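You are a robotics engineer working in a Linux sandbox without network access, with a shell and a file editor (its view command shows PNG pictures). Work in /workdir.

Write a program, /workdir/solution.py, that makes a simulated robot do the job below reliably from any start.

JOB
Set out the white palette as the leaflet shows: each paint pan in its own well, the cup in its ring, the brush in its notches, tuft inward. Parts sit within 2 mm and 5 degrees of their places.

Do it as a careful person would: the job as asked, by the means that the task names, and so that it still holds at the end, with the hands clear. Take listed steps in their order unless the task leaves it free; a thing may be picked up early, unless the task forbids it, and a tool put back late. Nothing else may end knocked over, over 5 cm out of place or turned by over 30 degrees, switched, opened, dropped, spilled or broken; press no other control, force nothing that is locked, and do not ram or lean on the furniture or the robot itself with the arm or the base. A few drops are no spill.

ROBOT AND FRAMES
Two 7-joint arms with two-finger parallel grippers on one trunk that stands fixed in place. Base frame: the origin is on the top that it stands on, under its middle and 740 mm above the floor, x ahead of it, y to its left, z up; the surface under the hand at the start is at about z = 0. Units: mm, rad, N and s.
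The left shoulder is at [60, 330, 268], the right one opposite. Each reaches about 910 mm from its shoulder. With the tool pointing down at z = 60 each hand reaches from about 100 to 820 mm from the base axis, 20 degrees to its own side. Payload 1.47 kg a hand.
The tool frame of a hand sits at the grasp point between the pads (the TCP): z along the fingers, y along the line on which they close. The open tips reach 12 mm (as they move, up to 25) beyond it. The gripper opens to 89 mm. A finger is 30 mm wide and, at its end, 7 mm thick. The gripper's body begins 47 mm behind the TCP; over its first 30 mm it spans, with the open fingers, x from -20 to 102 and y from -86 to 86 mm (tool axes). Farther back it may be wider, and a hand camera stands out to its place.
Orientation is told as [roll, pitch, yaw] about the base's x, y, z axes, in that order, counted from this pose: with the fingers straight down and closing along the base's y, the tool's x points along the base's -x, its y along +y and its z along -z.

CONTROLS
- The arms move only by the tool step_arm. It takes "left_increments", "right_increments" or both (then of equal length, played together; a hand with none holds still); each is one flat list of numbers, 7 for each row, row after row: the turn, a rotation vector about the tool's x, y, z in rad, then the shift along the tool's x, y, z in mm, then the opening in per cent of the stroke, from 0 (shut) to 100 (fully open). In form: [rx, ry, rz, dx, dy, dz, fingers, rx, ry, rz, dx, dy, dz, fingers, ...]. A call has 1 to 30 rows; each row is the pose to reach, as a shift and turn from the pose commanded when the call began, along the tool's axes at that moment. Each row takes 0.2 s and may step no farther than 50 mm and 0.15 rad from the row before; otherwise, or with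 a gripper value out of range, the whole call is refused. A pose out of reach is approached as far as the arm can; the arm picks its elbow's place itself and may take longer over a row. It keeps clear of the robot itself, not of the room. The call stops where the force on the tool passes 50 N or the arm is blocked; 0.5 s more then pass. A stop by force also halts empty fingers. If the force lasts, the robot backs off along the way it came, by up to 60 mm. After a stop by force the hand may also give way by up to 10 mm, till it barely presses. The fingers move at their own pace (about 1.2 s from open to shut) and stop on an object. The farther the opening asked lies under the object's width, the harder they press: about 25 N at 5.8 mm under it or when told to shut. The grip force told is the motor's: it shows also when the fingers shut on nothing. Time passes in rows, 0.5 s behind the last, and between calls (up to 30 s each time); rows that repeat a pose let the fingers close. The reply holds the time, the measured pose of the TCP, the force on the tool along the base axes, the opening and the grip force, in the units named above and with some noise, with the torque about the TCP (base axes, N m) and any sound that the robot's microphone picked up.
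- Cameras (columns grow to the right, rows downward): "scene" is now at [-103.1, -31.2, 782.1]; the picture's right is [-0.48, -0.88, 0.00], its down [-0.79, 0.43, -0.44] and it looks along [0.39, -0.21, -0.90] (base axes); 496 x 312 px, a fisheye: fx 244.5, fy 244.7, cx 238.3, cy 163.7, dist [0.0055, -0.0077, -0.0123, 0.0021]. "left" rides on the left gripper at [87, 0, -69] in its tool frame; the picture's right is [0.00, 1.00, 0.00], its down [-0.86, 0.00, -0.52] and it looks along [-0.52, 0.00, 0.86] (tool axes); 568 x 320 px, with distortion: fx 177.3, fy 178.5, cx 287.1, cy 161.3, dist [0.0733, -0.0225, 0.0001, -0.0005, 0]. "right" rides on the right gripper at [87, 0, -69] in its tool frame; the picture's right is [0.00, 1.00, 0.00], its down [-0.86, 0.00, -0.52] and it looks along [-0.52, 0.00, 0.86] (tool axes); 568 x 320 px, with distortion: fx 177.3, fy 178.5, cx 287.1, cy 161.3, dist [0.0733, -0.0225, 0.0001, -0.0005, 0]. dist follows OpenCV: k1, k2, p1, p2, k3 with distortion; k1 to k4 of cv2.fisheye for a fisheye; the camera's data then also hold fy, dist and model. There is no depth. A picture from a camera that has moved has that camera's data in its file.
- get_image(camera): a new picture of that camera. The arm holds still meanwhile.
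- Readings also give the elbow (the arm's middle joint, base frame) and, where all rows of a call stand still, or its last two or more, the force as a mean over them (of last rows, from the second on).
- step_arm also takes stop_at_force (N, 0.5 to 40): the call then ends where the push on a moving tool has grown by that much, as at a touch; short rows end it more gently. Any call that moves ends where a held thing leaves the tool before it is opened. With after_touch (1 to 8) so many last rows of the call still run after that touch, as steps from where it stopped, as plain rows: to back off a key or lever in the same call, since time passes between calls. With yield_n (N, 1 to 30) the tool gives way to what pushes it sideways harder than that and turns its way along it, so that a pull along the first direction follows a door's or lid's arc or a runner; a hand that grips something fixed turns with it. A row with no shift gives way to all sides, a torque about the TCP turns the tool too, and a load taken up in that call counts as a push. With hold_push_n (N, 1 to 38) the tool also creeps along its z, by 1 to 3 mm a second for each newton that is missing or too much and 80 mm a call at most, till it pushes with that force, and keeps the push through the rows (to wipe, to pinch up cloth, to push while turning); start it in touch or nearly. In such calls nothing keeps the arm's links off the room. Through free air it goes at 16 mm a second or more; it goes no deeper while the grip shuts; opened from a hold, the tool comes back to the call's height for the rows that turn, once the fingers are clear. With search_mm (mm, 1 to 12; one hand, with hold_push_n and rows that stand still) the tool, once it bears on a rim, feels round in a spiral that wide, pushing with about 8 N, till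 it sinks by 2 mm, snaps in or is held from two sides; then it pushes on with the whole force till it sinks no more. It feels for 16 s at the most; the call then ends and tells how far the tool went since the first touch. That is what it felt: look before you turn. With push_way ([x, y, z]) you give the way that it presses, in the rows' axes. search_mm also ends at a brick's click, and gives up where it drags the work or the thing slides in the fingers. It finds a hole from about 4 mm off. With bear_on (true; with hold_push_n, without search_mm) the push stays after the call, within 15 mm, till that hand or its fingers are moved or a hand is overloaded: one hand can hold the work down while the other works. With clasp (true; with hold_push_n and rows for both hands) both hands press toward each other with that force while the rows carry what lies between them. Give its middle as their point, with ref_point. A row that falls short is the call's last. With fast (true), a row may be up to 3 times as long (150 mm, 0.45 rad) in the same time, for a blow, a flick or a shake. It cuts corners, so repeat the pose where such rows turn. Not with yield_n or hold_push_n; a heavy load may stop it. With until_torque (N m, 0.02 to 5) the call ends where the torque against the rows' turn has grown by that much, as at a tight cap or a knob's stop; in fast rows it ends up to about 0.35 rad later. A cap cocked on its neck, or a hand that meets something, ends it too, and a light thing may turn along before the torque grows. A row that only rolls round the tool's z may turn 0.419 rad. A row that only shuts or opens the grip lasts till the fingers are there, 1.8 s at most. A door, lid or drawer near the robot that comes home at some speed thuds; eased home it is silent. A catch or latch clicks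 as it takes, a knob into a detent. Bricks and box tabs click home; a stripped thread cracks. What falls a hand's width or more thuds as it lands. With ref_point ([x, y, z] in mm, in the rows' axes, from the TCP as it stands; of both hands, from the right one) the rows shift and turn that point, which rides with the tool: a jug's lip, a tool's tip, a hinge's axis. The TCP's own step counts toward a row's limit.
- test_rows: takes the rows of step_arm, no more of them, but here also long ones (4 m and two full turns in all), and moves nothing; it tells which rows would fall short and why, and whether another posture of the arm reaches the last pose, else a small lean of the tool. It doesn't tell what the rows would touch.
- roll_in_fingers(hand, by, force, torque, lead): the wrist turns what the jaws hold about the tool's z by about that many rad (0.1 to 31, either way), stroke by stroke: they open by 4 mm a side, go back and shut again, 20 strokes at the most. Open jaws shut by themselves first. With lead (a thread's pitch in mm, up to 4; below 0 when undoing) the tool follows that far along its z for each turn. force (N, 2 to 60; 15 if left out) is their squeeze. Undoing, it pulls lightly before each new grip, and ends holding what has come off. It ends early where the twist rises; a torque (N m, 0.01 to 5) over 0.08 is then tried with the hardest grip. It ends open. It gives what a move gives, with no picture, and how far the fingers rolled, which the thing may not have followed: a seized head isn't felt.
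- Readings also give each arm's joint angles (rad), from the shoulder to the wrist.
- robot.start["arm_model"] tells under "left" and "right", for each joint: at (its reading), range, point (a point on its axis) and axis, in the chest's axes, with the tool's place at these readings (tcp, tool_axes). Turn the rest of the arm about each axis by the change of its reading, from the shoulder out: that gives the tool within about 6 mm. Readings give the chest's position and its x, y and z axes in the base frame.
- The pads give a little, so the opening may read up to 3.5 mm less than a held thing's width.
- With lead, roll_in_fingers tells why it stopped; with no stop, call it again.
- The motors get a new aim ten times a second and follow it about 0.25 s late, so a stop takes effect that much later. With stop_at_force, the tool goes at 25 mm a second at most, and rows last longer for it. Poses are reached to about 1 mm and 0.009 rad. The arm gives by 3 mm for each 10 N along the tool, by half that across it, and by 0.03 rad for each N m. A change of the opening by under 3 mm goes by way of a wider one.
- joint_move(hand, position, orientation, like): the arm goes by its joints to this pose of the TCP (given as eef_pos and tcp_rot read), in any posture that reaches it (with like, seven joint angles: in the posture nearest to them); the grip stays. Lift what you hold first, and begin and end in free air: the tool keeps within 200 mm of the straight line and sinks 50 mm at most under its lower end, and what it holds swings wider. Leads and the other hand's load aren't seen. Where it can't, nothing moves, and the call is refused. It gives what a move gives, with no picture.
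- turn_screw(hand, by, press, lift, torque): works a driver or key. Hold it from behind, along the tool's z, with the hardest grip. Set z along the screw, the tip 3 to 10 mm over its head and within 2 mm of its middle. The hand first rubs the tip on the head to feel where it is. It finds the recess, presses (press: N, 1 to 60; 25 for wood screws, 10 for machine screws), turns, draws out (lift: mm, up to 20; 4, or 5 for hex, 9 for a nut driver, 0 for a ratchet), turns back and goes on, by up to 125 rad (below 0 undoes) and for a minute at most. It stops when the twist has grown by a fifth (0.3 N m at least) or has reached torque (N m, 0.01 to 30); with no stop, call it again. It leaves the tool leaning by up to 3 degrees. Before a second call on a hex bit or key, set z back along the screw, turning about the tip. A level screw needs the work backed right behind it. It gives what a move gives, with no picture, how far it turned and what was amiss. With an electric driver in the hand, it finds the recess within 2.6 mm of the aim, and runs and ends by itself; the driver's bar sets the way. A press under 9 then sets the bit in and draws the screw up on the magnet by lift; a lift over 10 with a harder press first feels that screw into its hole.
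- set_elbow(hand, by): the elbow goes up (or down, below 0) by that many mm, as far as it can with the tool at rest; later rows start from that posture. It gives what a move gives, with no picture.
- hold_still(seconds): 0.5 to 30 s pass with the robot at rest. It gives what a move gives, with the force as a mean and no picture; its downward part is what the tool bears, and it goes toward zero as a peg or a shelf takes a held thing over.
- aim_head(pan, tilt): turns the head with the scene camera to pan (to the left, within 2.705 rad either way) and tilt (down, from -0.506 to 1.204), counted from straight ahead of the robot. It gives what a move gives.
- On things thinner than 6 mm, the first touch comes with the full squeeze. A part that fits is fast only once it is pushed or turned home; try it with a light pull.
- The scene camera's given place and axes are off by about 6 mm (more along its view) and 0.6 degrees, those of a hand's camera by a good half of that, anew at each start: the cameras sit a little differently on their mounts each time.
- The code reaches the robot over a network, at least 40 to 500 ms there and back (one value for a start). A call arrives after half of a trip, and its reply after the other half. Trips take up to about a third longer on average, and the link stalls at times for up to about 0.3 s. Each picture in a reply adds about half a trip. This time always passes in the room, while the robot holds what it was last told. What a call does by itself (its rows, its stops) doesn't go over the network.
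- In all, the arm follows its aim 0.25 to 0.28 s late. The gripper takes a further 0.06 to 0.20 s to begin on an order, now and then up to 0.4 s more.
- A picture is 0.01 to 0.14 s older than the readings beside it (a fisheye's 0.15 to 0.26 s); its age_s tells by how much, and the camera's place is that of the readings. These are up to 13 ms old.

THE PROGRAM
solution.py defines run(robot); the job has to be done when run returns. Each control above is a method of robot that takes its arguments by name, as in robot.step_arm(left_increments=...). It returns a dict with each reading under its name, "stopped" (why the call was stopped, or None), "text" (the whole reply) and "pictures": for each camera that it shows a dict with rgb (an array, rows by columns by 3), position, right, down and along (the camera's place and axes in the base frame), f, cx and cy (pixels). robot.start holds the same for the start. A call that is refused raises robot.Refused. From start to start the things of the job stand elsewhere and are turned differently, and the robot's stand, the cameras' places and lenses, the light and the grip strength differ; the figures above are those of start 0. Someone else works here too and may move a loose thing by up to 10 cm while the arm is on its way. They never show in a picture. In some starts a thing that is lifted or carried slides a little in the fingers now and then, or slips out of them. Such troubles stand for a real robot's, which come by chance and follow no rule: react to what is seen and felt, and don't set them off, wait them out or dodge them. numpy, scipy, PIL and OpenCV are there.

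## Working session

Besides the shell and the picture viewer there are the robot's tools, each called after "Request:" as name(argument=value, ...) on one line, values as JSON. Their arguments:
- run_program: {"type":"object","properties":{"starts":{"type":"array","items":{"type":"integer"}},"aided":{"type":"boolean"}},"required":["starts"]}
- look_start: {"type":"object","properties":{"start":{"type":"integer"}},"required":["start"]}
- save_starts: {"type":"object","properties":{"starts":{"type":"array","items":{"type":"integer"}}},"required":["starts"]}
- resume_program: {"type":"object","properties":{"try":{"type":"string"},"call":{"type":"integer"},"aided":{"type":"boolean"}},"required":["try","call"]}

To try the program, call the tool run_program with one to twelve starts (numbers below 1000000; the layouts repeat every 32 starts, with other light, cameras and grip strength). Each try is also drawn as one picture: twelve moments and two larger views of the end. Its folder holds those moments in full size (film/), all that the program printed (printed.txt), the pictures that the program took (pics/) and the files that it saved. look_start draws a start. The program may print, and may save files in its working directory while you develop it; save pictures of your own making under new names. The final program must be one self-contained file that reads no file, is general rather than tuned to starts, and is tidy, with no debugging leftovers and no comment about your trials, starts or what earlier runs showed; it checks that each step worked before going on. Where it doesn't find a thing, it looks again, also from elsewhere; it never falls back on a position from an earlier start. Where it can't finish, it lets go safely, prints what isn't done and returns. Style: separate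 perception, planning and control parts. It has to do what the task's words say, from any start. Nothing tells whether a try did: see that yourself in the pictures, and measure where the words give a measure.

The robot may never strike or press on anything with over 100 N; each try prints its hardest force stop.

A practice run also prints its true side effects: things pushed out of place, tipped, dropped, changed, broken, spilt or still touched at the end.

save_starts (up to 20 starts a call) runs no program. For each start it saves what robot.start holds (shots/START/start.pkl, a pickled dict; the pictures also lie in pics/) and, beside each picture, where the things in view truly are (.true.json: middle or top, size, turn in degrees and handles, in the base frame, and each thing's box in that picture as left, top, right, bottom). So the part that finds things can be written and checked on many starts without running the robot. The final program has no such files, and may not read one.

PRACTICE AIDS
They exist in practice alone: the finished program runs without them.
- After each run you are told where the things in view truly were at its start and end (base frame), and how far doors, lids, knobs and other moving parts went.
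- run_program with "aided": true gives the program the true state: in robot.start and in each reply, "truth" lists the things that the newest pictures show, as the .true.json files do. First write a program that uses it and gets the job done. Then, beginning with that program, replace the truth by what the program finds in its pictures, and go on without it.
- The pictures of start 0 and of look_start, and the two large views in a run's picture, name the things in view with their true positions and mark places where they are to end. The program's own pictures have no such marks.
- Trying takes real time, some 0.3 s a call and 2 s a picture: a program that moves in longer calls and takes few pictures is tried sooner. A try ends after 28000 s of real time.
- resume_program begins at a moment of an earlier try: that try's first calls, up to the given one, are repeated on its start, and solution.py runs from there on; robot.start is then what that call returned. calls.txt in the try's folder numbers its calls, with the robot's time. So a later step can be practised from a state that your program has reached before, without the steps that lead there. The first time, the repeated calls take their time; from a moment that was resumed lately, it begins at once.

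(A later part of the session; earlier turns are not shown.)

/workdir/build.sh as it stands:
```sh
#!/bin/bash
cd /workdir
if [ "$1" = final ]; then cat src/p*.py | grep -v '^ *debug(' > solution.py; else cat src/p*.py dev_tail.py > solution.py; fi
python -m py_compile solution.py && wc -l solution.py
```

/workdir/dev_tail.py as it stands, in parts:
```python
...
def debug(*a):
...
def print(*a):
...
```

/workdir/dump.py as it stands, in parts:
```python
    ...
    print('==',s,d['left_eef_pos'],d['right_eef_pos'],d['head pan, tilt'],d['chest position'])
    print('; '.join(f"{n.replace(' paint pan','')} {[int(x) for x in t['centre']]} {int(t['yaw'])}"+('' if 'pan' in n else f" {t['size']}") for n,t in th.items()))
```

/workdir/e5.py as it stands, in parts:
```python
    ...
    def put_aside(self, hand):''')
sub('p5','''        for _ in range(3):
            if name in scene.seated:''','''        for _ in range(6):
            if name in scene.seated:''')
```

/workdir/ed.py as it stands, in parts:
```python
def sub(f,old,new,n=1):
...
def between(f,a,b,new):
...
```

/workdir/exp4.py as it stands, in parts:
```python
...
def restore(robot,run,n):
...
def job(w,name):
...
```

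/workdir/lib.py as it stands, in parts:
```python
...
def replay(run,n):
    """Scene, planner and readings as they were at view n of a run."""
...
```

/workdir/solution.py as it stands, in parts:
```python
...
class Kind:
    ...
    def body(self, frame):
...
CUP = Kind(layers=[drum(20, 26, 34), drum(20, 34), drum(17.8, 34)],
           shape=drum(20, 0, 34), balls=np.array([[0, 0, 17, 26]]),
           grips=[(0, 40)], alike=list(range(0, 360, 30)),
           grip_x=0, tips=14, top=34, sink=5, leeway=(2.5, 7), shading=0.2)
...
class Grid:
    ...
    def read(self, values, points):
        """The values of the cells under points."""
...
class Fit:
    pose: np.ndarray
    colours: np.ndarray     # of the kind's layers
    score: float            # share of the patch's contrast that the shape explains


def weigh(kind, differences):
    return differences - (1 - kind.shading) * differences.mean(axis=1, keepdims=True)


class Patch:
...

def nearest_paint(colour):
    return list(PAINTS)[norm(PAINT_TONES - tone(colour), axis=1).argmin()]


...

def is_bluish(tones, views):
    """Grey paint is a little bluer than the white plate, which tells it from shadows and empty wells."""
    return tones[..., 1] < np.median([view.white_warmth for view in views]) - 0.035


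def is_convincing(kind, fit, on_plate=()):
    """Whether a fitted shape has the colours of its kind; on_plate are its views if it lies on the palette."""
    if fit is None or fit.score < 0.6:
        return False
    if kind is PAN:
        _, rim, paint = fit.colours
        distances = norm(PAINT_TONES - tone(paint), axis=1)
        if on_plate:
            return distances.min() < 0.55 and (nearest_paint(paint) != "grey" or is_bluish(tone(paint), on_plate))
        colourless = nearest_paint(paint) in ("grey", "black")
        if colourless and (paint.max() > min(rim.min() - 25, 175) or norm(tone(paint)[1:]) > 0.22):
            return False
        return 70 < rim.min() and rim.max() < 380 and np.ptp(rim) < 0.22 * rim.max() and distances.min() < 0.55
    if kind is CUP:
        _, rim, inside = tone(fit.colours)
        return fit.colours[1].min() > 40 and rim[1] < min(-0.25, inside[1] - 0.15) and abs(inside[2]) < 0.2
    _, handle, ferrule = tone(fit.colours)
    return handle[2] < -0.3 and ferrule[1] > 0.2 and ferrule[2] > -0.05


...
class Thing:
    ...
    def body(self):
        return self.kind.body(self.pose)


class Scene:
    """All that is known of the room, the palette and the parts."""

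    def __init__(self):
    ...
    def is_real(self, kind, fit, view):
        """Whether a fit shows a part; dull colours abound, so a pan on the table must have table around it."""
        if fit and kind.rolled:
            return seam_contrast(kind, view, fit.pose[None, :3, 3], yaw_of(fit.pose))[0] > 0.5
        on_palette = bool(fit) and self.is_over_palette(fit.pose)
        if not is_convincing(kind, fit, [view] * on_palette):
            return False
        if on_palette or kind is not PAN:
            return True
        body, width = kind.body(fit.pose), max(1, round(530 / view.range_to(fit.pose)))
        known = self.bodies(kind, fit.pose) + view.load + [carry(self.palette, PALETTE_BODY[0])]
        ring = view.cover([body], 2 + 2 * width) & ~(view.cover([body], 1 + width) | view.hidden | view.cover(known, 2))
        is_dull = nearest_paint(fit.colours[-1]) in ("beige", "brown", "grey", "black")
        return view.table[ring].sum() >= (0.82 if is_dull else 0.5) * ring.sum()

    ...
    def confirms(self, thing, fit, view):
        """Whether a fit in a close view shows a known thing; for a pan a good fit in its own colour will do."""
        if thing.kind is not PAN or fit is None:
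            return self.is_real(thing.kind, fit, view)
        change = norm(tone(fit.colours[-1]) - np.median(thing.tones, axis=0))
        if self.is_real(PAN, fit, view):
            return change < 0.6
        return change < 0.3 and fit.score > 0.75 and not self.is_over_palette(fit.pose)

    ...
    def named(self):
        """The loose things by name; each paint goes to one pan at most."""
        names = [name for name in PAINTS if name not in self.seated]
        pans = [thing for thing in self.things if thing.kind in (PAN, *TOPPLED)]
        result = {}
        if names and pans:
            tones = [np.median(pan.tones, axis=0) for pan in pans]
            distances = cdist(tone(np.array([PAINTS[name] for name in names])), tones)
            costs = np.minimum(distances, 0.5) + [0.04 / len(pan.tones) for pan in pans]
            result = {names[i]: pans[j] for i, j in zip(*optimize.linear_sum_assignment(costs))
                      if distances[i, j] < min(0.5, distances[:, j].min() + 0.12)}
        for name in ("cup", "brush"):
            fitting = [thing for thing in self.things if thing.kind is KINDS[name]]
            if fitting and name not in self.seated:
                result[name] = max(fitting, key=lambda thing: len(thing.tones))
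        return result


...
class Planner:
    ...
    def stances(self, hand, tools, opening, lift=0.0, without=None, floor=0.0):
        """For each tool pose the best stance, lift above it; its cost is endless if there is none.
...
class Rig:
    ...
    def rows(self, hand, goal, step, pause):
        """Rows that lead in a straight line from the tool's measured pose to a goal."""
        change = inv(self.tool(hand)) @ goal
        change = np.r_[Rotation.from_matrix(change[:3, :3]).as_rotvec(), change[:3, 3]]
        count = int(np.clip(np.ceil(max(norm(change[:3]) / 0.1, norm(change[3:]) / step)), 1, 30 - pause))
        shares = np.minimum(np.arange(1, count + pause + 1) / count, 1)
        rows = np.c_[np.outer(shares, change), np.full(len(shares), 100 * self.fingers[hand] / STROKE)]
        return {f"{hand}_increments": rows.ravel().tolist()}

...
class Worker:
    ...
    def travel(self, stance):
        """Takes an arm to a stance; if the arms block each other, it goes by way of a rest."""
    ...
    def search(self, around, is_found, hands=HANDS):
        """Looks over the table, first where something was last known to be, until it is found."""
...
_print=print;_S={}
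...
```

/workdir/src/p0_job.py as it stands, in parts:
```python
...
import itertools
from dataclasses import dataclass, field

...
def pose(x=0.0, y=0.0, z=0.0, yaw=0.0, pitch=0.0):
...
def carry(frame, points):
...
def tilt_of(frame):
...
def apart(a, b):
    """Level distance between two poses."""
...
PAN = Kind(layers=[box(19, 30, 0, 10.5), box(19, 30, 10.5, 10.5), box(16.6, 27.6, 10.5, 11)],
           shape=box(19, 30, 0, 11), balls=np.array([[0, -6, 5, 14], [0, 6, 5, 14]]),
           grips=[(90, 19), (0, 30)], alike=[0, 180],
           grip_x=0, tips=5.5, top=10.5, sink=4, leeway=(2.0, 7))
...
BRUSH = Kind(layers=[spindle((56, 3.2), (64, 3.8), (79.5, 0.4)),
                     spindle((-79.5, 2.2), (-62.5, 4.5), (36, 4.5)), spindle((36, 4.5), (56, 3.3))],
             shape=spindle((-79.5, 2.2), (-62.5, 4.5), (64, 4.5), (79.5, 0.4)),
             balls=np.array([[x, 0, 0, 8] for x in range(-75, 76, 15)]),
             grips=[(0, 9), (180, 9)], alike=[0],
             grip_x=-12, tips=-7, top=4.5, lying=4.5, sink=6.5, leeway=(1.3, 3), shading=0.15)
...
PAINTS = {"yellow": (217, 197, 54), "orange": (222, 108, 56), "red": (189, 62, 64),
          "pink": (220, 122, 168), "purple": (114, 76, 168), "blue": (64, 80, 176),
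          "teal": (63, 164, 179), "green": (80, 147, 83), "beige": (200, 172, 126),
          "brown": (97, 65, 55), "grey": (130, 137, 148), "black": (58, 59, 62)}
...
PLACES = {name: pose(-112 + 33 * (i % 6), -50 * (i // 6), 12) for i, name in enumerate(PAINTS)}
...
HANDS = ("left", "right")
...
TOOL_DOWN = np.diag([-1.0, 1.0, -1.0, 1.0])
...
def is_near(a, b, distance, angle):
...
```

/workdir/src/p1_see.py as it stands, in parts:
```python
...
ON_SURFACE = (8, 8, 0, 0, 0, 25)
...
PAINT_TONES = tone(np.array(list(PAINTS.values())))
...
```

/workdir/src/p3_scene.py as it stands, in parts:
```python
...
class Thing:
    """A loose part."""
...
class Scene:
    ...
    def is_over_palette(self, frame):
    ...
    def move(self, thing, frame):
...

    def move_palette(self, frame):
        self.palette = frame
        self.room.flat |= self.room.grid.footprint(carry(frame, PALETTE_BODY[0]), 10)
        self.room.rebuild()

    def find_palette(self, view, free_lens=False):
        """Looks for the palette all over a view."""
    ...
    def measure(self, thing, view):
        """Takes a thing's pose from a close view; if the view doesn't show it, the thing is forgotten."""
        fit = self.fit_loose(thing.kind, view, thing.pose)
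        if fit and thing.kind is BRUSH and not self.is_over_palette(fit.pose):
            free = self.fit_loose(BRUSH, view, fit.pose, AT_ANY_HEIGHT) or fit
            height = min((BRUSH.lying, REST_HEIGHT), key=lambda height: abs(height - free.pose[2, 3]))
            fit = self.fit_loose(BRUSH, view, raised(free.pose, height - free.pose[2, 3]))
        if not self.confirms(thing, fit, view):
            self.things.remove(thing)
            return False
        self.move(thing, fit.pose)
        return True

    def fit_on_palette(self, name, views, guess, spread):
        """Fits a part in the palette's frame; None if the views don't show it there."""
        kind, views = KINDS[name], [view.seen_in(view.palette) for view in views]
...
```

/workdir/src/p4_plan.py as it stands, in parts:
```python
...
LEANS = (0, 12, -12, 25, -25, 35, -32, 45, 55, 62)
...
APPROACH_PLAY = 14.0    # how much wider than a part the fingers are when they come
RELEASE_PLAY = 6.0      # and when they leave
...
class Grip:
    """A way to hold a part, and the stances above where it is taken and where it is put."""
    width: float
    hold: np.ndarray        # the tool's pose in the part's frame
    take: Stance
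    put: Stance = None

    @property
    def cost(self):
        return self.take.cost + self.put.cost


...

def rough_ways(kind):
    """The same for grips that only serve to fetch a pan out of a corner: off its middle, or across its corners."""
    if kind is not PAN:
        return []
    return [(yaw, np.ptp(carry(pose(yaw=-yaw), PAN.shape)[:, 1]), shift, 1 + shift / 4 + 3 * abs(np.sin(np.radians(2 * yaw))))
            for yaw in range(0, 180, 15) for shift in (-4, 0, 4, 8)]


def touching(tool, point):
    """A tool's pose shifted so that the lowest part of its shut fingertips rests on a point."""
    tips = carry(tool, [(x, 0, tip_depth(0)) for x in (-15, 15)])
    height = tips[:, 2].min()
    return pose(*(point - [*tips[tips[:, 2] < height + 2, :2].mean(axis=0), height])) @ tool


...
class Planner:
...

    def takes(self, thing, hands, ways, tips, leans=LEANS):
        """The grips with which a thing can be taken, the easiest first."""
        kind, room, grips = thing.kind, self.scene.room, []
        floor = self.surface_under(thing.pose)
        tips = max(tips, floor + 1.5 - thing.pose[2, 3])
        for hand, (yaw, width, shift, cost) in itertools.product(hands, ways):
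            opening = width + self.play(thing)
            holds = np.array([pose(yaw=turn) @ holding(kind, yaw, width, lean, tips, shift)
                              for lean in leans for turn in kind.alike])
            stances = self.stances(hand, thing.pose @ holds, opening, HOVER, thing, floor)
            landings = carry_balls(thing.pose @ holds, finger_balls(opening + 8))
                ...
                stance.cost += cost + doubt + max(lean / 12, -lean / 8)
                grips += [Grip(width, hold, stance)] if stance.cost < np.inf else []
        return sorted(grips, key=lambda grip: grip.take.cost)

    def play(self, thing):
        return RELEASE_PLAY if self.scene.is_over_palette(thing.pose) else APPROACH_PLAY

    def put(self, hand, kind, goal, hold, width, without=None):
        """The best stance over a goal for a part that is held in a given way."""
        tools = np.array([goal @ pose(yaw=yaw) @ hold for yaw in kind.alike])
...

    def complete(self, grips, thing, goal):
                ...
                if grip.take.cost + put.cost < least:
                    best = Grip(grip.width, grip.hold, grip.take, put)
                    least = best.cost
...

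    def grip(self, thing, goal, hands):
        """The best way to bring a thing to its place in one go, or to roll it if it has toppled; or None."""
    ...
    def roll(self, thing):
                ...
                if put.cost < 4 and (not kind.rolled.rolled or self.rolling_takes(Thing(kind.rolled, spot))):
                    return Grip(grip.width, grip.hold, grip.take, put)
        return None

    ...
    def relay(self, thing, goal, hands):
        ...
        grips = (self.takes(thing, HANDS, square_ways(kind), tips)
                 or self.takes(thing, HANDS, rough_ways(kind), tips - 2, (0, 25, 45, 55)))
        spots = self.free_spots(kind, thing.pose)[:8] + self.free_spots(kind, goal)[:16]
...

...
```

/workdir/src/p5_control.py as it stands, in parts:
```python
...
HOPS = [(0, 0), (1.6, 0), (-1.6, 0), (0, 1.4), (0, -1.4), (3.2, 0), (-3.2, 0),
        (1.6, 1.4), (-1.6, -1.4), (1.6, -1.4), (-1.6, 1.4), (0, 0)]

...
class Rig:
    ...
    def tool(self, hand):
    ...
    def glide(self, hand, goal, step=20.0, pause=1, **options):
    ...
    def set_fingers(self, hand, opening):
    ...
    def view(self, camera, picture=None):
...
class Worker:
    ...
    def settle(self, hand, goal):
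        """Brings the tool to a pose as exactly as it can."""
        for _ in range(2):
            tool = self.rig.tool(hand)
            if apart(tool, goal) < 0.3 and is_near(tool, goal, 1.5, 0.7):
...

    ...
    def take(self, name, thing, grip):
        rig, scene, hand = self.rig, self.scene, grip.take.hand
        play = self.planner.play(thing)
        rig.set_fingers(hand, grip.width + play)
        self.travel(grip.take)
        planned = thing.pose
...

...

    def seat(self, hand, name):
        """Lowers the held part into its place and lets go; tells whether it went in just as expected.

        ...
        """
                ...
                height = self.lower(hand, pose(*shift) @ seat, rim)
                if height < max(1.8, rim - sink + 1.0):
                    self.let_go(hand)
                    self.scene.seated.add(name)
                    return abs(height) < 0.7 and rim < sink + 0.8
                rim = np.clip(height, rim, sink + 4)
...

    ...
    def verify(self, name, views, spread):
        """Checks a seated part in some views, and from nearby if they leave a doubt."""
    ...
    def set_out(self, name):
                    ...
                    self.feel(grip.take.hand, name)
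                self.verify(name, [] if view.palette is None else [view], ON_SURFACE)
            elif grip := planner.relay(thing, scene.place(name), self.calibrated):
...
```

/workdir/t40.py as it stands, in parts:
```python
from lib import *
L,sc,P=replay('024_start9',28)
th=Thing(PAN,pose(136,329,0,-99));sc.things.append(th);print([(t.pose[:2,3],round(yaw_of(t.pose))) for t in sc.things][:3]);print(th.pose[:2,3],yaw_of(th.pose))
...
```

View /workdir/v/a.png

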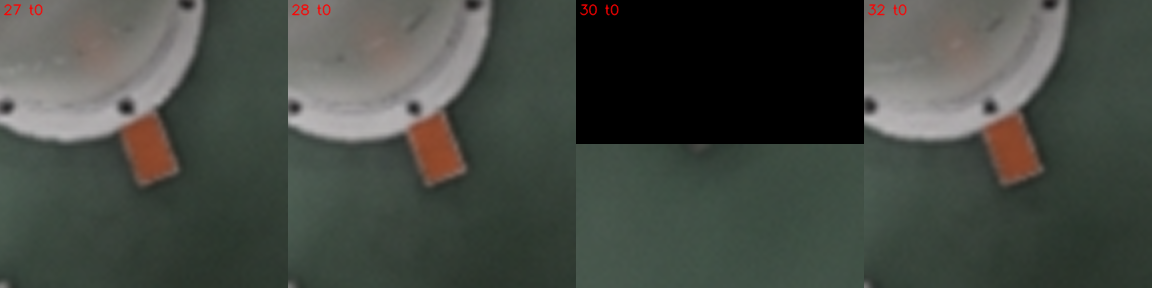

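```bash
cd /workdir && cat exp4.py; cat ed.py; cat > t41.py <<'E'
from lib import *
L,sc,P=replay('024_start9',28)
sc.things=[t for t in sc.things if apart(t.pose,pose(136,329))>40]
import lib
for r,az,yaw in [(76,0,90),(72,0,0),(76,0,45),(80,0,0),(76,-50,40),(74,-50,-50),(76,50,140),(85,-90,0),(85,90,0),(90,-70,-70)]:
  th=Thing(PAN,pose(60,330,0,az)@pose(r,0,0,yaw-az));sc.things.append(th)
  out=[]
  for play in (14,30,44):
    P.play=lambda t:play
    ways=[(y,np.ptp(carry(pose(yaw=-y),PAN.shape)[:,1]),s,1+s/4+3*abs(np.sin(np.radians(2*y)))) for y in range(0,180,15) for s in (0,4,8,12) if s<np.ptp(carry(pose(yaw=-y),PAN.shape)[:,0])/2-1]
    g=P.takes(th,HANDS,ways,3.5,(45,55,62,70))
    if g:
        b=g[0];out.append(f"p{play}: {b.take.hand[0]} w{b.width:.0f} l{tilt_of(b.take.tool@TOOL_DOWN):.0f} c{b.take.cost:.1f} n{len(g)}")
    else: out.append(f'p{play}: none')
  print(r,az,yaw,*out,sep=' | ');sc.things.remove(th)
E
time python t41.py
```

```text
LIMIT=3000
def restore(robot,run,n):
    d=pickle.load(open(f'/workdir/shots/{int(run.split("start")[1])%32}/start.pkl','rb'))
    r=Rec(robot);r.start={**d,**{k:v for k,v in robot.start.items() if k!='pictures'}};w=_W[0]=Worker(r)
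    L=[]
    with open(f'/workdir/runs/{run}/views.pkl','rb') as f:
        while len(L)<=n: L.append(pickle.load(f))
    sc=w.scene
    for l in L:
        h=l['cam']
        if h=='scene': sc.room.add(View(l['pic']));continue
        w.rig.lenses[h][:]=l['lens'];w.rig.readings=l['last'];sc.room.add(View(l['pic'],l['lens'],w.rig.tool(h),l['last'][h+'_gripper_width']))
    w.rig.readings=r.start;sc.seated=set(l['seated'])
    sc.things=[Thing({'pan':PAN,'cup':CUP,'brush':BRUSH}[k],p,0,t) for k,p,t in l['things']];sc.rest=next((t.pose for t in sc.things if t.kind is BRUSH),None)
    for t in sc.things: sc.room.flat|=sc.room.grid.footprint(t.body,10)
    sc.move_palette(l['palette']);w.calibrated=list(HANDS)
    for h in HANDS: w.rig.fingers[h]=w.rig.opening(h)
    return w
def tr(w,name):
    w.rig.view('right');w.rig.view('left');w.rig.view('scene')
    t=next((t for t in _T[0] if name in t['name']),None);return t and (t['centre'],t['yaw'],t['tilt'])
def job(w,name):
    ok=w.persist(name,functools.partial(w.set_out,name),10);_print(name,ok,'call',_n[0],'p',_n[1],tr(w,name),_S);_S.clear()
def topple(w,name,goal=None,end=False):
    sc=w.scene;P=w.planner;th=w.locate(name);fake=toppled_pan(30,19,11,PAN_ON_END) if end else PAN_UPTURNED
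    pz=th.pose@pose(yaw=90*end);g=P.roll(Thing(fake,pz)) if not sc.things.remove(th) else None;sc.things.append(th)
    hold=g.hold;g.hold=pose(yaw=90*end)@hold;w.take(name,th,g);ld=w.rig.loads[g.take.hand];ld.pose=ld.pose@pose(yaw=90*end);th.kind=fake;g.hold=hold;w.put_rolled(g)
    if goal is not None:
        goal=sc.palette@goal;g=P.complete(P.takes(th,HANDS,square_ways(th.kind),th.kind.tips),th,goal);w.take(name,th,g);h=g.take.hand
        w.travel(g.put);w.rig.glide(h,raised(g.put.tool,10-HOVER),10,0,stop_at_force=4);w.rig.glide(h,raised(g.put.tool,-6-HOVER),1.5,0,stop_at_force=3);w.let_go(h)
    else: sc.things.remove(th)
    _print('toppled',name,'call',_n[0],'p',_n[1],tr(w,name))
def run(robot):
    w=restore(robot,'014_start9',70);sc=w.scene;P=w.planner
    try:
        sc.seated|={'brown','grey'};sc.things=[t for t in sc.things if t.kind is not PAN]
        for name,hand,lean,yaw,wd in [('yellow','left',0,0,30),('teal','left',35,90,19),('orange','left',-25,0,30),('blue','right',12,0,30),('pink','right',55,0,30),('beige','right',0,90,19),('grey','right',0,0,30)]:
            st=P.put(hand,PAN,sc.place(name),holding(PAN,yaw,wd,lean,5.5),wd)
            if st.cost==np.inf: continue
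            w.rig.set_fingers(hand,wd+6);w.travel(st);w.look(hand,False);w.feel(hand,name);debug(name,hand,lean,name in sc.seated,(lambda t:t and t['tilt'])(next((t for t in _T[0] if name in t['name']),None)))
        _print(tr(w,'grey'));job(w,'grey')
    except Exception: _print(traceback.format_exc()[-500:])
def sub(f,old,new,n=1):
    p='/workdir/src/'+[x for x in __import__('os').listdir('/workdir/src') if x.startswith(f)][0];s=open(p).read()
    assert s.count(old)==n,(f,s.count(old),old[:80]);open(p,'w').write(s.replace(old,new))
def between(f,a,b,new):
    p='/workdir/src/'+[x for x in __import__('os').listdir('/workdir/src') if x.startswith(f)][0];s=open(p).read()
    assert s.count(a)==1,(f,s.count(a),a);i=s.index(a);j=s.index(b,i+len(a)) if b else len(s);open(p,'w').write(s[:i]+new+s[j:])
76 | 0 | 90 | p14: l w19 l70 c13.2 n5 | p30: l w19 l70 c11.9 n10 | p44: l w19 l70 c10.3 n16
72 | 0 | 0 | p14: l w30 l70 c15.2 n1 | p30: l w30 l70 c11.8 n5 | p44: l w30 l70 c9.7 n10
76 | 0 | 45 | p14: l w35 l70 c15.0 n6 | p30: l w35 l70 c13.2 n11 | p44: l w35 l70 c12.2 n17
80 | 0 | 0 | p14: l w30 l70 c11.4 n10 | p30: l w30 l70 c9.8 n18 | p44: l w30 l70 c9.4 n24
76 | -50 | 40 | p14: r w19 l62 c12.8 n9 | p30: r w19 l62 c11.2 n16 | p44: r w19 l62 c10.0 n28
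74 | -50 | -50 | p14: r w30 l70 c15.3 n2 | p30: r w30 l62 c10.8 n12 | p44: r w30 l62 c9.7 n25
76 | 50 | 140 | p14: l w19 l70 c12.6 n3 | p30: l w19 l70 c11.7 n5 | p44: l w19 l70 c10.6 n9
85 | -90 | 0 | p14: r w26 l62 c13.4 n11 | p30: r w26 l62 c12.6 n18 | p44: r w26 l62 c11.4 n20
85 | 90 | 0 | p14: none | p30: none | p44: none
90 | -70 | -70 | p14: r w30 l62 c8.2 n43 | p30: r w30 l62 c8.1 n45 | p44: r w30 l62 c8.1 n50
real	1m39.213s
user	1m31.568s
sys	0m0.434s
```

```bash
cd /workdir && cp -r src src_bak4 && cat > e1.py <<'E'
from ed import *
# grips with their own opening; a last tier for pans that lie against an arm's foot
sub('p4','''    width: float
    hold: np.ndarray        # the tool's pose in the part's frame
''','''    width: float
    opening: float          # of the fingers as they come
    hold: np.ndarray        # the tool's pose in the part's frame
''')
between('p4','def rough_ways(kind):','def touching(','''def rough_ways(kind, shifts):
    """The same for grips that only serve to fetch a pan out of a corner: off its middle, or across its corners."""
    ways = []
    for yaw in range(0, 180, 15) if kind is PAN else []:
        length, width, _ = np.ptp(carry(pose(yaw=-yaw), PAN.shape), axis=0)
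        askew = abs(np.sin(np.radians(2 * yaw)))
        ways += [(yaw, width, shift, 1 + shift / 4 + 3 * askew) for shift in shifts if shift < length / 2 - 1]
    return ways


''')
sub('p4','''    def takes(self, thing, hands, ways, tips, leans=LEANS):''','''    def takes(self, thing, hands, ways, tips, leans=LEANS, play=APPROACH_PLAY):''')
sub('p4','''            opening = width + self.play(thing)
''','''            opening = width + (RELEASE_PLAY if floor else play)
''')
sub('p4','''grips += [Grip(width, hold, stance)] if''','''grips += [Grip(width, opening, hold, stance)] if''')
between('p4','    def play(self, thing):','    def put(self, hand','')
sub('p4','best = Grip(grip.width, grip.hold, grip.take, put)','best = replace(grip, put=put)')
sub('p4','return Grip(grip.width, grip.hold, grip.take, put)','return replace(grip, put=put)')
sub('p0','from dataclasses import dataclass, field','from dataclasses import dataclass, field, replace')
sub('p4','''                 or self.takes(thing, HANDS, rough_ways(kind), tips - 2, (0, 25, 45, 55)))''','''                 or self.takes(thing, HANDS, rough_ways(kind, (-4, 0, 4, 8)), tips - 2, (0, 25, 45, 55))
                 or self.takes(thing, HANDS, rough_ways(kind, (4, 8, 11)), tips - 2, (62, 70), 2 * APPROACH_PLAY))''')
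sub('p5','''        play = self.planner.play(thing)
        rig.set_fingers(hand, grip.width + play)
        self.travel''','''        rig.set_fingers(hand, grip.opening)
        self.travel''')
sub('p5','rig.set_fingers(hand, grip.width + play)','rig.set_fingers(hand, grip.opening)')
# things on the palette ride with it; a brush measured from several sides keeps that pose
sub('p3','''    def move_palette(self, frame):
        self.palette = frame
''','''    def move_palette(self, frame):
        for thing in self.things:
            if self.is_over_palette(thing.pose):
                thing.pose = frame @ inv(self.palette) @ thing.pose
        self.palette = frame
''')
sub('p3','''            self.things.remove(thing)
            return False
        self.move(thing, fit.pose)
        return True
''','''            self.things.remove(thing)
            return False
        # A brush on the palette was measured from several sides, which is more exact.
        if not (thing.kind is BRUSH and self.is_over_palette(thing.pose) and is_near(thing.pose, fit.pose, 4, 4)):
            self.move(thing, fit.pose)
        return True
''')
sub('p5','''    def seat(self, hand, name):''','''    def slide_home(self, hand, seat):
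        """Slides the held brush along its notches, which leave it free that way, to its seat."""
        rig, axis = self.rig, self.scene.palette[:3, 0]
        for attempt in range(5):
            miss = (seat - rig.tool(hand))[:3, 3] @ axis
            debug('slide', miss)
            if attempt and abs(miss) < 0.35:
                break
            rig.glide(hand, pose(*(miss * axis)) @ rig.tool(hand), 2)

    def seat(self, hand, name):''')
sub('p5','''                if height < max(1.8, rim - sink + 1.0):
''','''                if height < max(1.8, rim - sink + 1.0):
                    if name == "brush":
                        self.slide_home(hand, seat)
''')
sub('p5','''                self.verify(name, [] if view.palette is None else [view], ON_SURFACE)''','''                self.verify(name, [] if view.palette is None or name == "brush" else [view], ON_SURFACE)''')
sub('p5','''        (1.6, 1.4), (-1.6, -1.4), (1.6, -1.4), (-1.6, 1.4), (0, 0)]''','''        (1.6, 1.4), (-1.6, -1.4), (1.6, -1.4), (-1.6, 1.4), (0, 2.8), (0, -2.8), (0, 0)]''')
sub('p5','''            for _ in range(2):
                for name in PLACES:''','''            for _ in range(3):
                for name in PLACES:''')
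E
python e1.py && grep -n "Grip(\|\.play(" src/*.py dev_tail.py exp4.py | cut -c1-150
cat > t42.py <<'E'
from lib import *
rows=[]
names=list(PAINTS)
for d in sorted(glob.glob('runs/0[12][34]_start*')+glob.glob('runs/012_start*')):
    run=d.split('/')[-1]
    if run.startswith('023'): continue
    L=[]
    with open(d+'/views.pkl','rb') as f:
        while True:
            try: L.append(pickle.load(f))
            except EOFError: break
    seen={}
    for l in L:
        for k,p,t in l['things']:
            if k!='pan': continue
            for tt in l.get('truth') or []:
                if 'paint pan' in tt['name'] and norm(np.array(tt['centre'][:2])-p[:2,3])<8:
                    for x in t: seen[(tt['name'].split()[0],tuple(np.round(x,4)))]=1
    rows+=[(run,n,np.array(x)) for n,x in seen]
pickle.dump(rows,open('tones.pkl','wb'))
print(len(rows))
for n in names:
    T=np.array([x for r,m,x in rows if m==n]);i=names.index(n)
    D=cdist(T,PAINT_TONES);o=np.delete(D,i,1).min(1)
    print(n,len(T),'ref',PAINT_TONES[i],'med',np.median(T,0),'sd',T.std(0),'d50/95/max',np.percentile(D[:,i],[50,95,100]),'margin min/5%',np.percentile(o-D[:,i],[0,5]))
E
python t42.py
```

```text
src/p4_plan.py:317:                grips += [Grip(width, opening, hold, stance)] if stance.cost < np.inf else []
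1578
yellow 90 ref [3.76 1.21 1.03] med [3.77 1.14 0.97] sd [0.07 0.17 0.15] d50/95/max [0.21 0.44 0.67] margin min/5% [-0.15  0.41]
orange 104 ref [ 3.64  1.21 -0.11] med [ 3.58  1.23 -0.04] sd [0.09 0.15 0.07] d50/95/max [0.19 0.32 0.46] margin min/5% [0.04 0.37]
red 73 ref [ 3.51  0.95 -1.  ] med [ 3.46  0.94 -1.  ] sd [0.07 0.12 0.11] d50/95/max [0.13 0.31 0.46] margin min/5% [0.28 0.4 ]
pink 130 ref [ 3.9   0.25 -0.83] med [ 3.85  0.26 -0.84] sd [0.08 0.02 0.07] d50/95/max [0.1  0.18 0.24] margin min/5% [0.42 0.49]
purple 82 ref [ 3.65 -0.35 -1.05] med [ 3.56 -0.35 -0.99] sd [0.06 0.02 0.14] d50/95/max [0.16 0.28 0.46] margin min/5% [0.36 0.38]
blue 132 ref [ 3.54 -0.88 -0.51] med [ 3.46 -0.93 -0.52] sd [0.08 0.11 0.04] d50/95/max [0.14 0.29 0.38] margin min/5% [0.32 0.53]
teal 136 ref [ 3.7  -0.91  0.75] med [ 3.62 -0.97  0.81] sd [0.07 0.12 0.11] d50/95/max [0.18 0.37 0.49] margin min/5% [0.51 0.65]
green 183 ref [ 3.56 -0.03  1.04] med [ 3.42 -0.02  1.13] sd [0.07 0.01 0.13] d50/95/max [0.19 0.36 0.5 ] margin min/5% [0.51 0.75]
beige 164 ref [3.89 0.42 0.14] med [3.89 0.41 0.16] sd [0.07 0.04 0.02] d50/95/max [0.07 0.15 0.29] margin min/5% [0.18 0.4 ]
brown 196 ref [ 3.34  0.47 -0.2 ] med [ 3.38  0.46 -0.22] sd [0.09 0.09 0.03] d50/95/max [0.11 0.26 0.31] margin min/5% [0.12 0.2 ]
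grey 184 ref [ 3.77 -0.12 -0.02] med [ 3.73 -0.11 -0.03] sd [0.07 0.01 0.02] d50/95/max [0.05 0.18 0.28] margin min/5% [-0.01  0.17]
black 104 ref [ 3.23 -0.05 -0.03] med [ 3.22 -0.04 -0.02] sd [0.09 0.02 0.02] d50/95/max [0.07 0.19 0.21] margin min/5% [0.2  0.32]
```

```bash
cd /workdir && cat > t43.py <<'E'
from lib import *
rows=pickle.load(open('tones.pkl','rb'));names=list(PAINTS)
for V in [(1,),(0.85,1,1.15,1.3),(0.8,0.9,1,1.1,1.2,1.3,1.4)]:
  print(V)
  o=[]
  for n in names:
    T=np.array([x for r,m,x in rows if m==n]);i=names.index(n)
    D=np.min([cdist(T,PAINT_TONES*[1,v,v]) for v in V],0);ot=np.delete(D,i,1).min(1)
    o.append(f"{n} {np.percentile(D[:,i],95):.2f}/{D[:,i].max():.2f} m{(ot-D[:,i]).min():.2f}/{np.percentile(ot-D[:,i],5):.2f}")
  print(*o,sep=' | ')
i=0
for r,m,x in rows:
    d=norm(PAINT_TONES-x,axis=1)
    if d[names.index(m)]>0.45 or d.argmin()!=names.index(m): print(r,m,x,names[d.argmin()])
E
python t43.py; grep -n "PAINT_TONES\|tone(np.array" src/*.py | cut -c1-170
```

```text
(1,)
yellow 0.44/0.67 m-0.15/0.41 | orange 0.32/0.46 m0.04/0.37 | red 0.31/0.46 m0.28/0.40 | pink 0.18/0.24 m0.42/0.49 | purple 0.28/0.46 m0.36/0.38 | blue 0.29/0.38 m0.32/0.53 | teal 0.37/0.49 m0.51/0.65 | green 0.36/0.50 m0.51/0.75 | beige 0.15/0.29 m0.18/0.40 | brown 0.26/0.31 m0.12/0.20 | grey 0.18/0.28 m-0.01/0.17 | black 0.19/0.21 m0.20/0.32
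(0.85, 1, 1.15, 1.3)
yellow 0.20/0.44 m-0.02/0.52 | orange 0.25/0.32 m0.15/0.41 | red 0.18/0.23 m0.44/0.53 | pink 0.17/0.23 m0.29/0.39 | purple 0.20/0.26 m0.43/0.46 | blue 0.21/0.29 m0.37/0.50 | teal 0.23/0.30 m0.56/0.66 | green 0.24/0.30 m0.61/0.70 | beige 0.15/0.28 m0.16/0.39 | brown 0.22/0.28 m0.13/0.24 | grey 0.18/0.27 m-0.01/0.17 | black 0.19/0.21 m0.20/0.32
(0.8, 0.9, 1, 1.1, 1.2, 1.3, 1.4)
yellow 0.16/0.36 m0.03/0.54 | orange 0.26/0.32 m0.18/0.39 | red 0.17/0.23 m0.43/0.52 | pink 0.17/0.22 m0.26/0.36 | purple 0.19/0.26 m0.44/0.47 | blue 0.20/0.29 m0.37/0.49 | teal 0.22/0.30 m0.55/0.67 | green 0.24/0.28 m0.62/0.68 | beige 0.15/0.28 m0.15/0.39 | brown 0.21/0.27 m0.13/0.25 | grey 0.18/0.27 m-0.01/0.17 | black 0.19/0.21 m0.20/0.31
013_start1 yellow [3.82 0.75 0.55] beige
013_start11 orange [ 3.8   0.78 -0.2 ] orange
013_start11 green [3.28 0.01 1.45] green
013_start4 red [ 3.46  1.28 -1.31] red
013_start5 teal [ 3.55 -1.25  1.06] teal
013_start5 teal [ 3.57 -1.23  1.05] teal
013_start5 teal [ 3.6  -1.23  1.05] teal
013_start5 teal [ 3.61 -1.25  1.05] teal
014_start15 yellow [3.82 0.88 0.73] yellow
014_start15 yellow [3.82 0.88 0.72] yellow
014_start15 grey [ 3.5  -0.06 -0.01] black
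014_start7 yellow [3.68 1.58 1.36] yellow
014_start7 teal [ 3.65 -1.25  1.09] teal
014_start8 teal [ 3.55 -1.23  1.05] teal
014_start8 purple [ 3.54 -0.43 -1.48] purple
024_start7 yellow [3.68 1.61 1.35] yellow
src/p1_see.py:257:PAINT_TONES = tone(np.array(list(PAINTS.values())))
src/p1_see.py:275:    references = np.vstack([PAINT_TONES, tone(np.array([TABLE_COLOUR * 0.6, TABLE_COLOUR, TABLE_COLOUR * 1.5, WHITE]))])
src/p1_see.py:341:    return list(PAINTS)[norm(PAINT_TONES - tone(colour), axis=1).argmin()]
src/p1_see.py:346:    distances = dict(zip(PAINTS, norm(PAINT_TONES - tone(fit.colours[-1]), axis=1)))
src/p1_see.py:361:        distances = norm(PAINT_TONES - tone(paint), axis=1)
src/p3_scene.py:237:            self.things.append(Thing(kind, frame, 0, [tone(np.array(PAINTS[name]))]))
src/p3_scene.py:323:        self.things.append(Thing(PAN, self.palette @ frame, 0, [tone(np.array(PAINTS[name]))]))
src/p3_scene.py:345:            distances = cdist(tone(np.array([PAINTS[name] for name in names])), tones)
```

```bash
cd /workdir && cat > e2.py <<'E'
from ed import *
between('p1','def nearest_paint(colour):','def is_bluish(','''def paint_distances(tones):
    """How far a tone is from each paint, allowing for cameras that show colours paler or more vivid."""
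    distances = [norm(PAINT_TONES * [1, vivid, vivid] - tones, axis=1) for vivid in (0.8, 1.0, 1.2, 1.4)]
    return dict(zip(PAINTS, np.min(distances, axis=0)))


def nearest_paint(tones):
    return min(paint_distances(tones).items(), key=lambda item: item[1])[0]


def could_be(name, fit):
    """Whether no other paint is much nearer to the colour seen."""
    distances = paint_distances(fit.tone)
    return name not in PAINTS or distances[name] < min(distances.values()) + 0.15


''')
sub('p1','''    score: float            # share of the patch's contrast that the shape explains
''','''    score: float            # share of the patch's contrast that the shape explains

    @property
    def tone(self):
        """Of the last layer, which for a pan is its paint."""
        return tone(self.colours[-1])
''')
between('p1','''        _, rim, paint = fit.colours
''','    if kind is CUP:','''        _, rim, paint = fit.colours
        name = nearest_paint(fit.tone)
        if paint_distances(fit.tone)[name] > 0.48:
            return False
        if on_plate:
            return name != "grey" or is_bluish(fit.tone, on_plate)
        if name in ("grey", "black") and (paint.max() > min(rim.min() - 25, 175) or norm(fit.tone[1:]) > 0.22):
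            return False
        return 70 < rim.min() and rim.max() < 380 and np.ptp(rim) < 0.22 * rim.max()
''')
sub('p3','nearest_paint(fit.colours[-1])','nearest_paint(fit.tone)')
sub('p3','tone(fit.colours[-1])','fit.tone',3)
between('p3','        change = norm(fit.tone - np.median(thing.tones, axis=0))','        return change < 0.3 and','''        change = norm(fit.tone - thing.tone)
        if self.is_real(PAN, fit, view):
            return change < 0.6 or nearest_paint(fit.tone) == nearest_paint(thing.tone)
''')
sub('p3','''        return self.kind.body(self.pose)
''','''        return self.kind.body(self.pose)

    @property
    def tone(self):
        return np.median(self.tones, axis=0)
''')
sub('p3','''            tones = [np.median(pan.tones, axis=0) for pan in pans]
            distances = cdist(tone(np.array([PAINTS[name] for name in names])), tones)
            costs = np.minimum(distances, 0.5) +''','''            seen = [paint_distances(pan.tone) for pan in pans]
            distances = np.array([[column[name] for column in seen] for name in names])
            costs = np.minimum(distances, 0.45) +''')
sub('p3','if distances[i, j] < min(0.5, distances','if distances[i, j] < min(0.45, distances')
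E
python e2.py && ./build.sh && cat > exp5.py <<'E'
LIMIT=3000
exec(open('/workdir/exp4.py').read().split('def run(robot)')[0])
def run(robot):
    w=restore(robot,'024_start9',26);sc=w.scene;P=w.planner
    try:
        w.rig.last_known['orange']=pose(213,369)
        job(w,'orange');job(w,'brush')
    except Exception: _print(traceback.format_exc()[-500:])
E
cat exp5.py >> solution.py; sed -n 84,90p runs/024_start9/calls.txt | cut -c1-150
```

```text
2203 solution.py
84 179.2 s step_arm
85 181.1 s step_arm
86 182.8 s joint_move
87 182.9 s get_image
88 191.3 s joint_move
89 193.5 s joint_move
90 196.0 s joint_move
```

Request:
resume_program(try="024_start9", call=86, aided=true)

```text
start 9: the program ran to its end; ended at 433 s after 104 calls; force stops 0; side effects: none; picture: runs/025_start9/film.png
truly, at the start (base frame, mm): watercolour palette middle [278.0, 82.0, 15.0], turned -93.0 degrees; yellow paint pan middle [124.0, 18.0, 6.0], turned -158.0 degrees; orange paint pan middle [213.0, 370.0, 6.0], turned -99.0 degrees; red paint pan middle [149.0, -256.0, 6.0], turned -173.0 degrees; pink paint pan middle [280.0, 286.0, 6.0], turned 50.0 degrees; purple paint pan middle [234.0, -286.0, 6.0], turned -162.0 degrees; blue paint pan middle [139.0, 119.0, 6.0], turned -152.0 degrees; teal paint pan middle [164.0, -94.0, 6.0], turned 75.0 degrees; green paint pan middle [288.0, -118.0, 6.0], turned -110.0 degrees; beige paint pan middle [227.0, 448.0, 6.0], turned -69.0 degrees; brown paint pan middle [108.0, 184.0, 6.0], turned -59.0 degrees; grey paint pan middle [163.0, 225.0, 6.0], turned 168.0 degrees; black paint pan middle [336.0, -176.0, 6.0], turned -58.0 degrees; small water cup middle [370.0, 290.0, 17.0], turned 177.0 degrees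; watercolour brush middle [411.0, -103.0, 15.0], turned -5.0 degrees; brush rest middle [409.0, -118.0, 9.0], turned -95.0 degrees
truly, at the end (base frame, mm): watercolour palette middle [278.0, 82.0, 15.0], turned -93.0 degrees; yellow paint pan middle [284.0, 195.0, 18.0], turned -93.0 degrees; orange paint pan middle [136.0, 329.0, 6.0], turned -99.0 degrees; red paint pan middle [149.0, -256.0, 6.0], turned -173.0 degrees; pink paint pan middle [280.0, 286.0, 6.0], turned 50.0 degrees; purple paint pan middle [234.0, -286.0, 6.0], turned -162.0 degrees; blue paint pan middle [139.0, 119.0, 6.0], turned -152.0 degrees; teal paint pan middle [164.0, -94.0, 6.0], turned 75.0 degrees; green paint pan middle [288.0, -118.0, 6.0], turned -110.0 degrees; beige paint pan middle [227.0, 448.0, 6.0], turned -69.0 degrees; brown paint pan middle [108.0, 184.0, 6.0], turned -59.0 degrees; grey paint pan middle [163.0, 225.0, 6.0], turned 168.0 degrees; black paint pan middle [336.0, -176.0, 6.0], turned -58.0 degrees; small water cup middle [370.0, 290.0, 17.0], turned 177.0 degrees; watercolour brush middle [333.0, 122.0, 28.0], turned 177.0 degrees; palette leaflet middle [571.0, 50.0, 133.0], turned -95.0 degrees
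orange False call 67 p 9 ([136.0, 329.0, 6.0], -99.0, 0) {'orange: the grip is out of reach': 5, 'orange: the arm did not get through': 1, 'orange: it cannot be reached where it seems to b': 4}
brush True call 101 p 18 ([333.0, 122.0, 28.0], 177.0, 90) {}
```

```bash
cd /workdir && cut -c1-330 runs/025_start9/debug.txt | grep -v POSTURE | head -50
```

```text
[c2 p1] TAKE orange [136.1 329.    0. ] 81 left w 31.45448267190433 lean 70 cost 17.8 3.2 things 13
[c8 p2] TEST left hand would fall short: row 1, 2, 3 (row 1: the arm would meet the robot's body; short by 16.0 mm and 0.0 rad; no clear posture reaches the last pose from here; it does with the tool turned by [0.122, -0.157, -0.175] rad about the base axes)
[c8 p2] >> orange: the grip is out of reach
[c8 p2] TAKE orange [136.6 329.    0. ] 81 left w 19.000000000000007 lean 70 cost 13.2 3.0 things 13
[c14 p3] TEST left hand would fall short: row 1, 2, 3 (row 1: the arm would meet the robot's body; short by 16.0 mm and 0.0 rad; no clear posture reaches the last pose from here; it does with the tool turned by [0.035, -0.192, -0.175] rad about the base axes)
[c14 p3] >> orange: the grip is out of reach
[c14 p3] TAKE orange [137.  328.6   0. ] 81 left w 26.11716205256792 lean 70 cost 13.2 2.8 things 13
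[c23 p4] TEST left hand would fall short: row 1, 2, 3 (row 1: the arm would meet the robot's body; short by 13.0 mm and 0.0 rad; no clear posture reaches the last pose from here; it does with the tool turned by [0.087, -0.175, -0.175] rad about the base axes)
[c23 p4] >> orange: the grip is out of reach
[c23 p4] TAKE orange [136.7 328.8   0. ] 81 right w 19.000000000000007 lean 62 cost 13.2 3.4 things 13
[c30 p4] REFUSED joint_move it found no way there; nothing [161.6 324.8  82.9] [1.1, 1.18, 0.0, 0.88, 1.0, 1.59, -2.15]
[c32 p4] REFUSED joint_move it found no way there; nothing [161.6 324.8  82.9] [1.1, 1.18, 0.0, 0.88, 1.0, 1.59, -2.15]
[c34 p4] REFUSED joint_move it found no way there; nothing [161.6 324.8  82.9] [1.1, 1.18, 0.0, 0.88, 1.0, 1.59, -2.15]
[c36 p4] REFUSED joint_move it found no way there; nothing [161.6 324.8  82.9] [1.1, 1.18, 0.0, 0.88, 1.0, 1.59, -2.15]
[c37 p4] TEST right hand would fall short: row 3 (row 3: the arm would meet the robot's body; short by 12.0 mm and 0.035 rad; no clear posture reaches the last pose from here)
[c37 p4] >> orange: the arm did not get through
[c37 p4] >> orange: it cannot be reached where it seems to be
[c42 p5] TAKE orange [137.4 328.8  -0. ] 81 left w 26.11716205256792 lean 70 cost 18.1 2.9 things 13
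[c50 p6] TEST left hand would fall short: row 1, 2, 3 (row 1: the arm would meet the robot's body; short by 16.0 mm and 0.0 rad; no clear posture reaches the last pose from here; it does with the tool turned by [-0.105, -0.244, 0.0] rad about the base axes)
[c50 p6] >> orange: the grip is out of reach
[c50 p6] >> orange: it cannot be reached where it seems to be
[c57 p7] >> orange: it cannot be reached where it seems to be
[c59 p8] TAKE orange [137.6 328.9   0. ] 82 right w 26.11716205256792 lean 70 cost 17.1 3.8 things 13
[c67 p9] TEST right hand would fall short: row 1, 2, 3 (row 1: the arm would meet the robot's body; short by 18.0 mm and 0.0 rad; no clear posture reaches the last pose from here)
[c67 p9] >> orange: the grip is out of reach
[c67 p9] >> orange: it cannot be reached where it seems to be
[c70 p12] TAKE brush [ 414.6 -104.7   15. ] 85 right w 9 lean 0 cost 1.9 0.2 things 12
[c86 p14] seat brush (0, 0)
[c89 p14] lower [-0.7  1.2  5.5]
[c90 p14] press [-1.3, 0.1, 7.0] None
[c91 p14] pressed [-0.4 -0.2  0.3] 0.4 [0.5, 1.6, 1.8]
[c91 p14] slide 0.3939757240900758
[c92 p14] slide 0.29412468247530843
[c101 p18] fit brush 3 (array([0.6, 0.6, 0.8]), array([1.1, 0. ]), 0.96, True, [[51, 38, 32], [86, 43, 45], [151, 132, 81]])
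```

```bash
cd /workdir && ./build.sh && cat > exp6.py <<'E'
LIMIT=9000
exec(open('/workdir/exp4.py').read().split('def run(robot)')[0].replace('LIMIT=3000',''))
import re
def rows_to(w,h,goals,op):
    out=[]
    for g in goals:
        c=inv(w.rig.tool(h))@g;out+=[*Rotation.from_matrix(c[:3,:3]).as_rotvec(),*c[:3,3],100*op/89]
    return {h+'_increments':out}
def run(robot):
    w=restore(robot,'024_start9',26);sc=w.scene;P=w.planner
    try:
      for h,az in (('left',0),('right',-40)):
        def T(r,z,lean): return pose(60,330,0,az)@pose(r,0,z)@pose(yaw=180,pitch=-lean)@TOOL_DOWN
        cand=[pose(60,330,0,az)@pose(170,0,110)@pose(yaw=y,pitch=l)@TOOL_DOWN for y in (0,180) for l in (55,-55)]
        cand=[c for c in cand if c[:2,2]@pose(yaw=az)[:2,0]<0 and c[2,0]>0];B=cand[0]
        yw=0 if np.allclose(B,pose(60,330,0,az)@pose(170,0,110)@pose(yaw=0,pitch=55)@TOOL_DOWN) else 180
        st=P.stances(h,B[None],30)[0];_print(h,yw,st.cost)
        w.travel(st)
        for op in (10,33,70):
          w.rig.set_fingers(h,op)
          for lean in (30,45,62,70):
            o=[]
            for z in (25,45,65,85,130):
                rs=np.arange(150,92,-2.)
                g=[pose(60,330,0,az)@pose(r,0,z)@pose(yaw=yw,pitch=lean)@TOOL_DOWN for r in rs]
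                g[0]=pose(60,330,0,az)@pose(170,0,z)@pose(yaw=yw,pitch=lean)@TOOL_DOWN
                t=robot.test_rows(**rows_to(w,h,g,op))['text'];m=re.search(r'row (\d+): ([^;]*);',t)
                o.append(f'z{z}:'+(f'{rs[int(m[1])-1]:.0f}'+('' if 'body' in m[2] else m[2][-14:]) if m else 'ok'))
            _print(op,lean,*o)
    except Exception: _print(traceback.format_exc()[-500:])
E
cat exp6.py >> solution.py
```

```text
2203 solution.py
```

Request:
resume_program(try="024_start9", call=86, aided=true)

```text
start 9: the program ran to its end; ended at 228 s after 132 calls; force stops 0; side effects: none; picture: runs/026_start9/film.png
truly, at the start (base frame, mm): watercolour palette middle [278.0, 82.0, 15.0], turned -93.0 degrees; yellow paint pan middle [124.0, 18.0, 6.0], turned -158.0 degrees; orange paint pan middle [213.0, 370.0, 6.0], turned -99.0 degrees; red paint pan middle [149.0, -256.0, 6.0], turned -173.0 degrees; pink paint pan middle [280.0, 286.0, 6.0], turned 50.0 degrees; purple paint pan middle [234.0, -286.0, 6.0], turned -162.0 degrees; blue paint pan middle [139.0, 119.0, 6.0], turned -152.0 degrees; teal paint pan middle [164.0, -94.0, 6.0], turned 75.0 degrees; green paint pan middle [288.0, -118.0, 6.0], turned -110.0 degrees; beige paint pan middle [227.0, 448.0, 6.0], turned -69.0 degrees; brown paint pan middle [108.0, 184.0, 6.0], turned -59.0 degrees; grey paint pan middle [163.0, 225.0, 6.0], turned 168.0 degrees; black paint pan middle [336.0, -176.0, 6.0], turned -58.0 degrees; small water cup middle [370.0, 290.0, 17.0], turned 177.0 degrees; watercolour brush middle [411.0, -103.0, 15.0], turned -5.0 degrees; brush rest middle [409.0, -118.0, 9.0], turned -95.0 degrees
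truly, at the end (base frame, mm): watercolour palette middle [278.0, 82.0, 15.0], turned -93.0 degrees; yellow paint pan middle [284.0, 195.0, 18.0], turned -93.0 degrees; orange paint pan middle [136.0, 329.0, 6.0], turned -99.0 degrees; red paint pan middle [149.0, -256.0, 6.0], turned -173.0 degrees; pink paint pan middle [280.0, 286.0, 6.0], turned 50.0 degrees; purple paint pan middle [234.0, -286.0, 6.0], turned -162.0 degrees; blue paint pan middle [139.0, 119.0, 6.0], turned -152.0 degrees; teal paint pan middle [164.0, -94.0, 6.0], turned 75.0 degrees; beige paint pan middle [227.0, 448.0, 6.0], turned -69.0 degrees; brown paint pan middle [108.0, 184.0, 6.0], turned -59.0 degrees; grey paint pan middle [163.0, 225.0, 6.0], turned 168.0 degrees; small water cup middle [370.0, 290.0, 17.0], turned 177.0 degrees; watercolour brush middle [411.0, -103.0, 15.0], turned -5.0 degrees; palette leaflet middle [571.0, 50.0, 133.0], turned -95.0 degrees; brush rest middle [409.0, -118.0, 9.0], turned -95.0 degrees
left 0 inf
10 30 z25:120 z45:120 z65:112 z85:112 z130:122
10 45 z25:94 z45:108 z65:108 z85:108 z130:98
10 62 z25:100 z45:110 z65:110 z85:110 z130:98
10 70 z25:106 z45:108 z65:108 z85:108 z130:98
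33 30 z25:120 z45:120 z65:112 z85:112 z130:122
33 45 z25:ok z45:106 z65:106 z85:106 z130:96
33 62 z25:98 z45:108 z65:106 z85:106 z130:96
33 70 z25:104 z45:106 z65:106 z85:106 z130:96
70 30 z25:120 z45:120 z65:112 z85:112 z130:122
70 45 z25:ok z45:94 z65:94 z85:94 z130:ok
70 62 z25:ok z45:94 z65:94 z85:ok z130:ok
70 70 z25:ok z45:ok z65:ok z85:ok z130:ok
right 0 0.04177169408257298
10 30 z25:116 z45:114 z65:112 the other arm z85:112 the other arm z130:136 the other arm
10 45 z25:ok z45:106 z65:104 z85:104 z130:104 the other arm
10 62 z25:96 z45:106 z65:106 z85:106 z130:94
10 70 z25:104 z45:106 z65:106 z85:104 z130:ok
33 30 z25:116 z45:114 z65:112 the other arm z85:112 the other arm z130:136 the other arm
33 45 z25:ok z45:104 z65:104 z85:104 z130:104 the other arm
33 62 z25:96 z45:106 z65:106 z85:106 z130:ok
33 70 z25:102 z45:104 z65:104 z85:104 z130:ok
70 30 z25:116 z45:114 z65:112 the other arm z85:112 the other arm z130:136 the other arm
70 45 z25:ok z45:96 z65:96 z85:96 z130:104 the other arm
70 62 z25:ok z45:96 z65:96 z85:94 z130:ok
70 70 z25:94 z45:94 z65:94 z85:ok z130:ok
```

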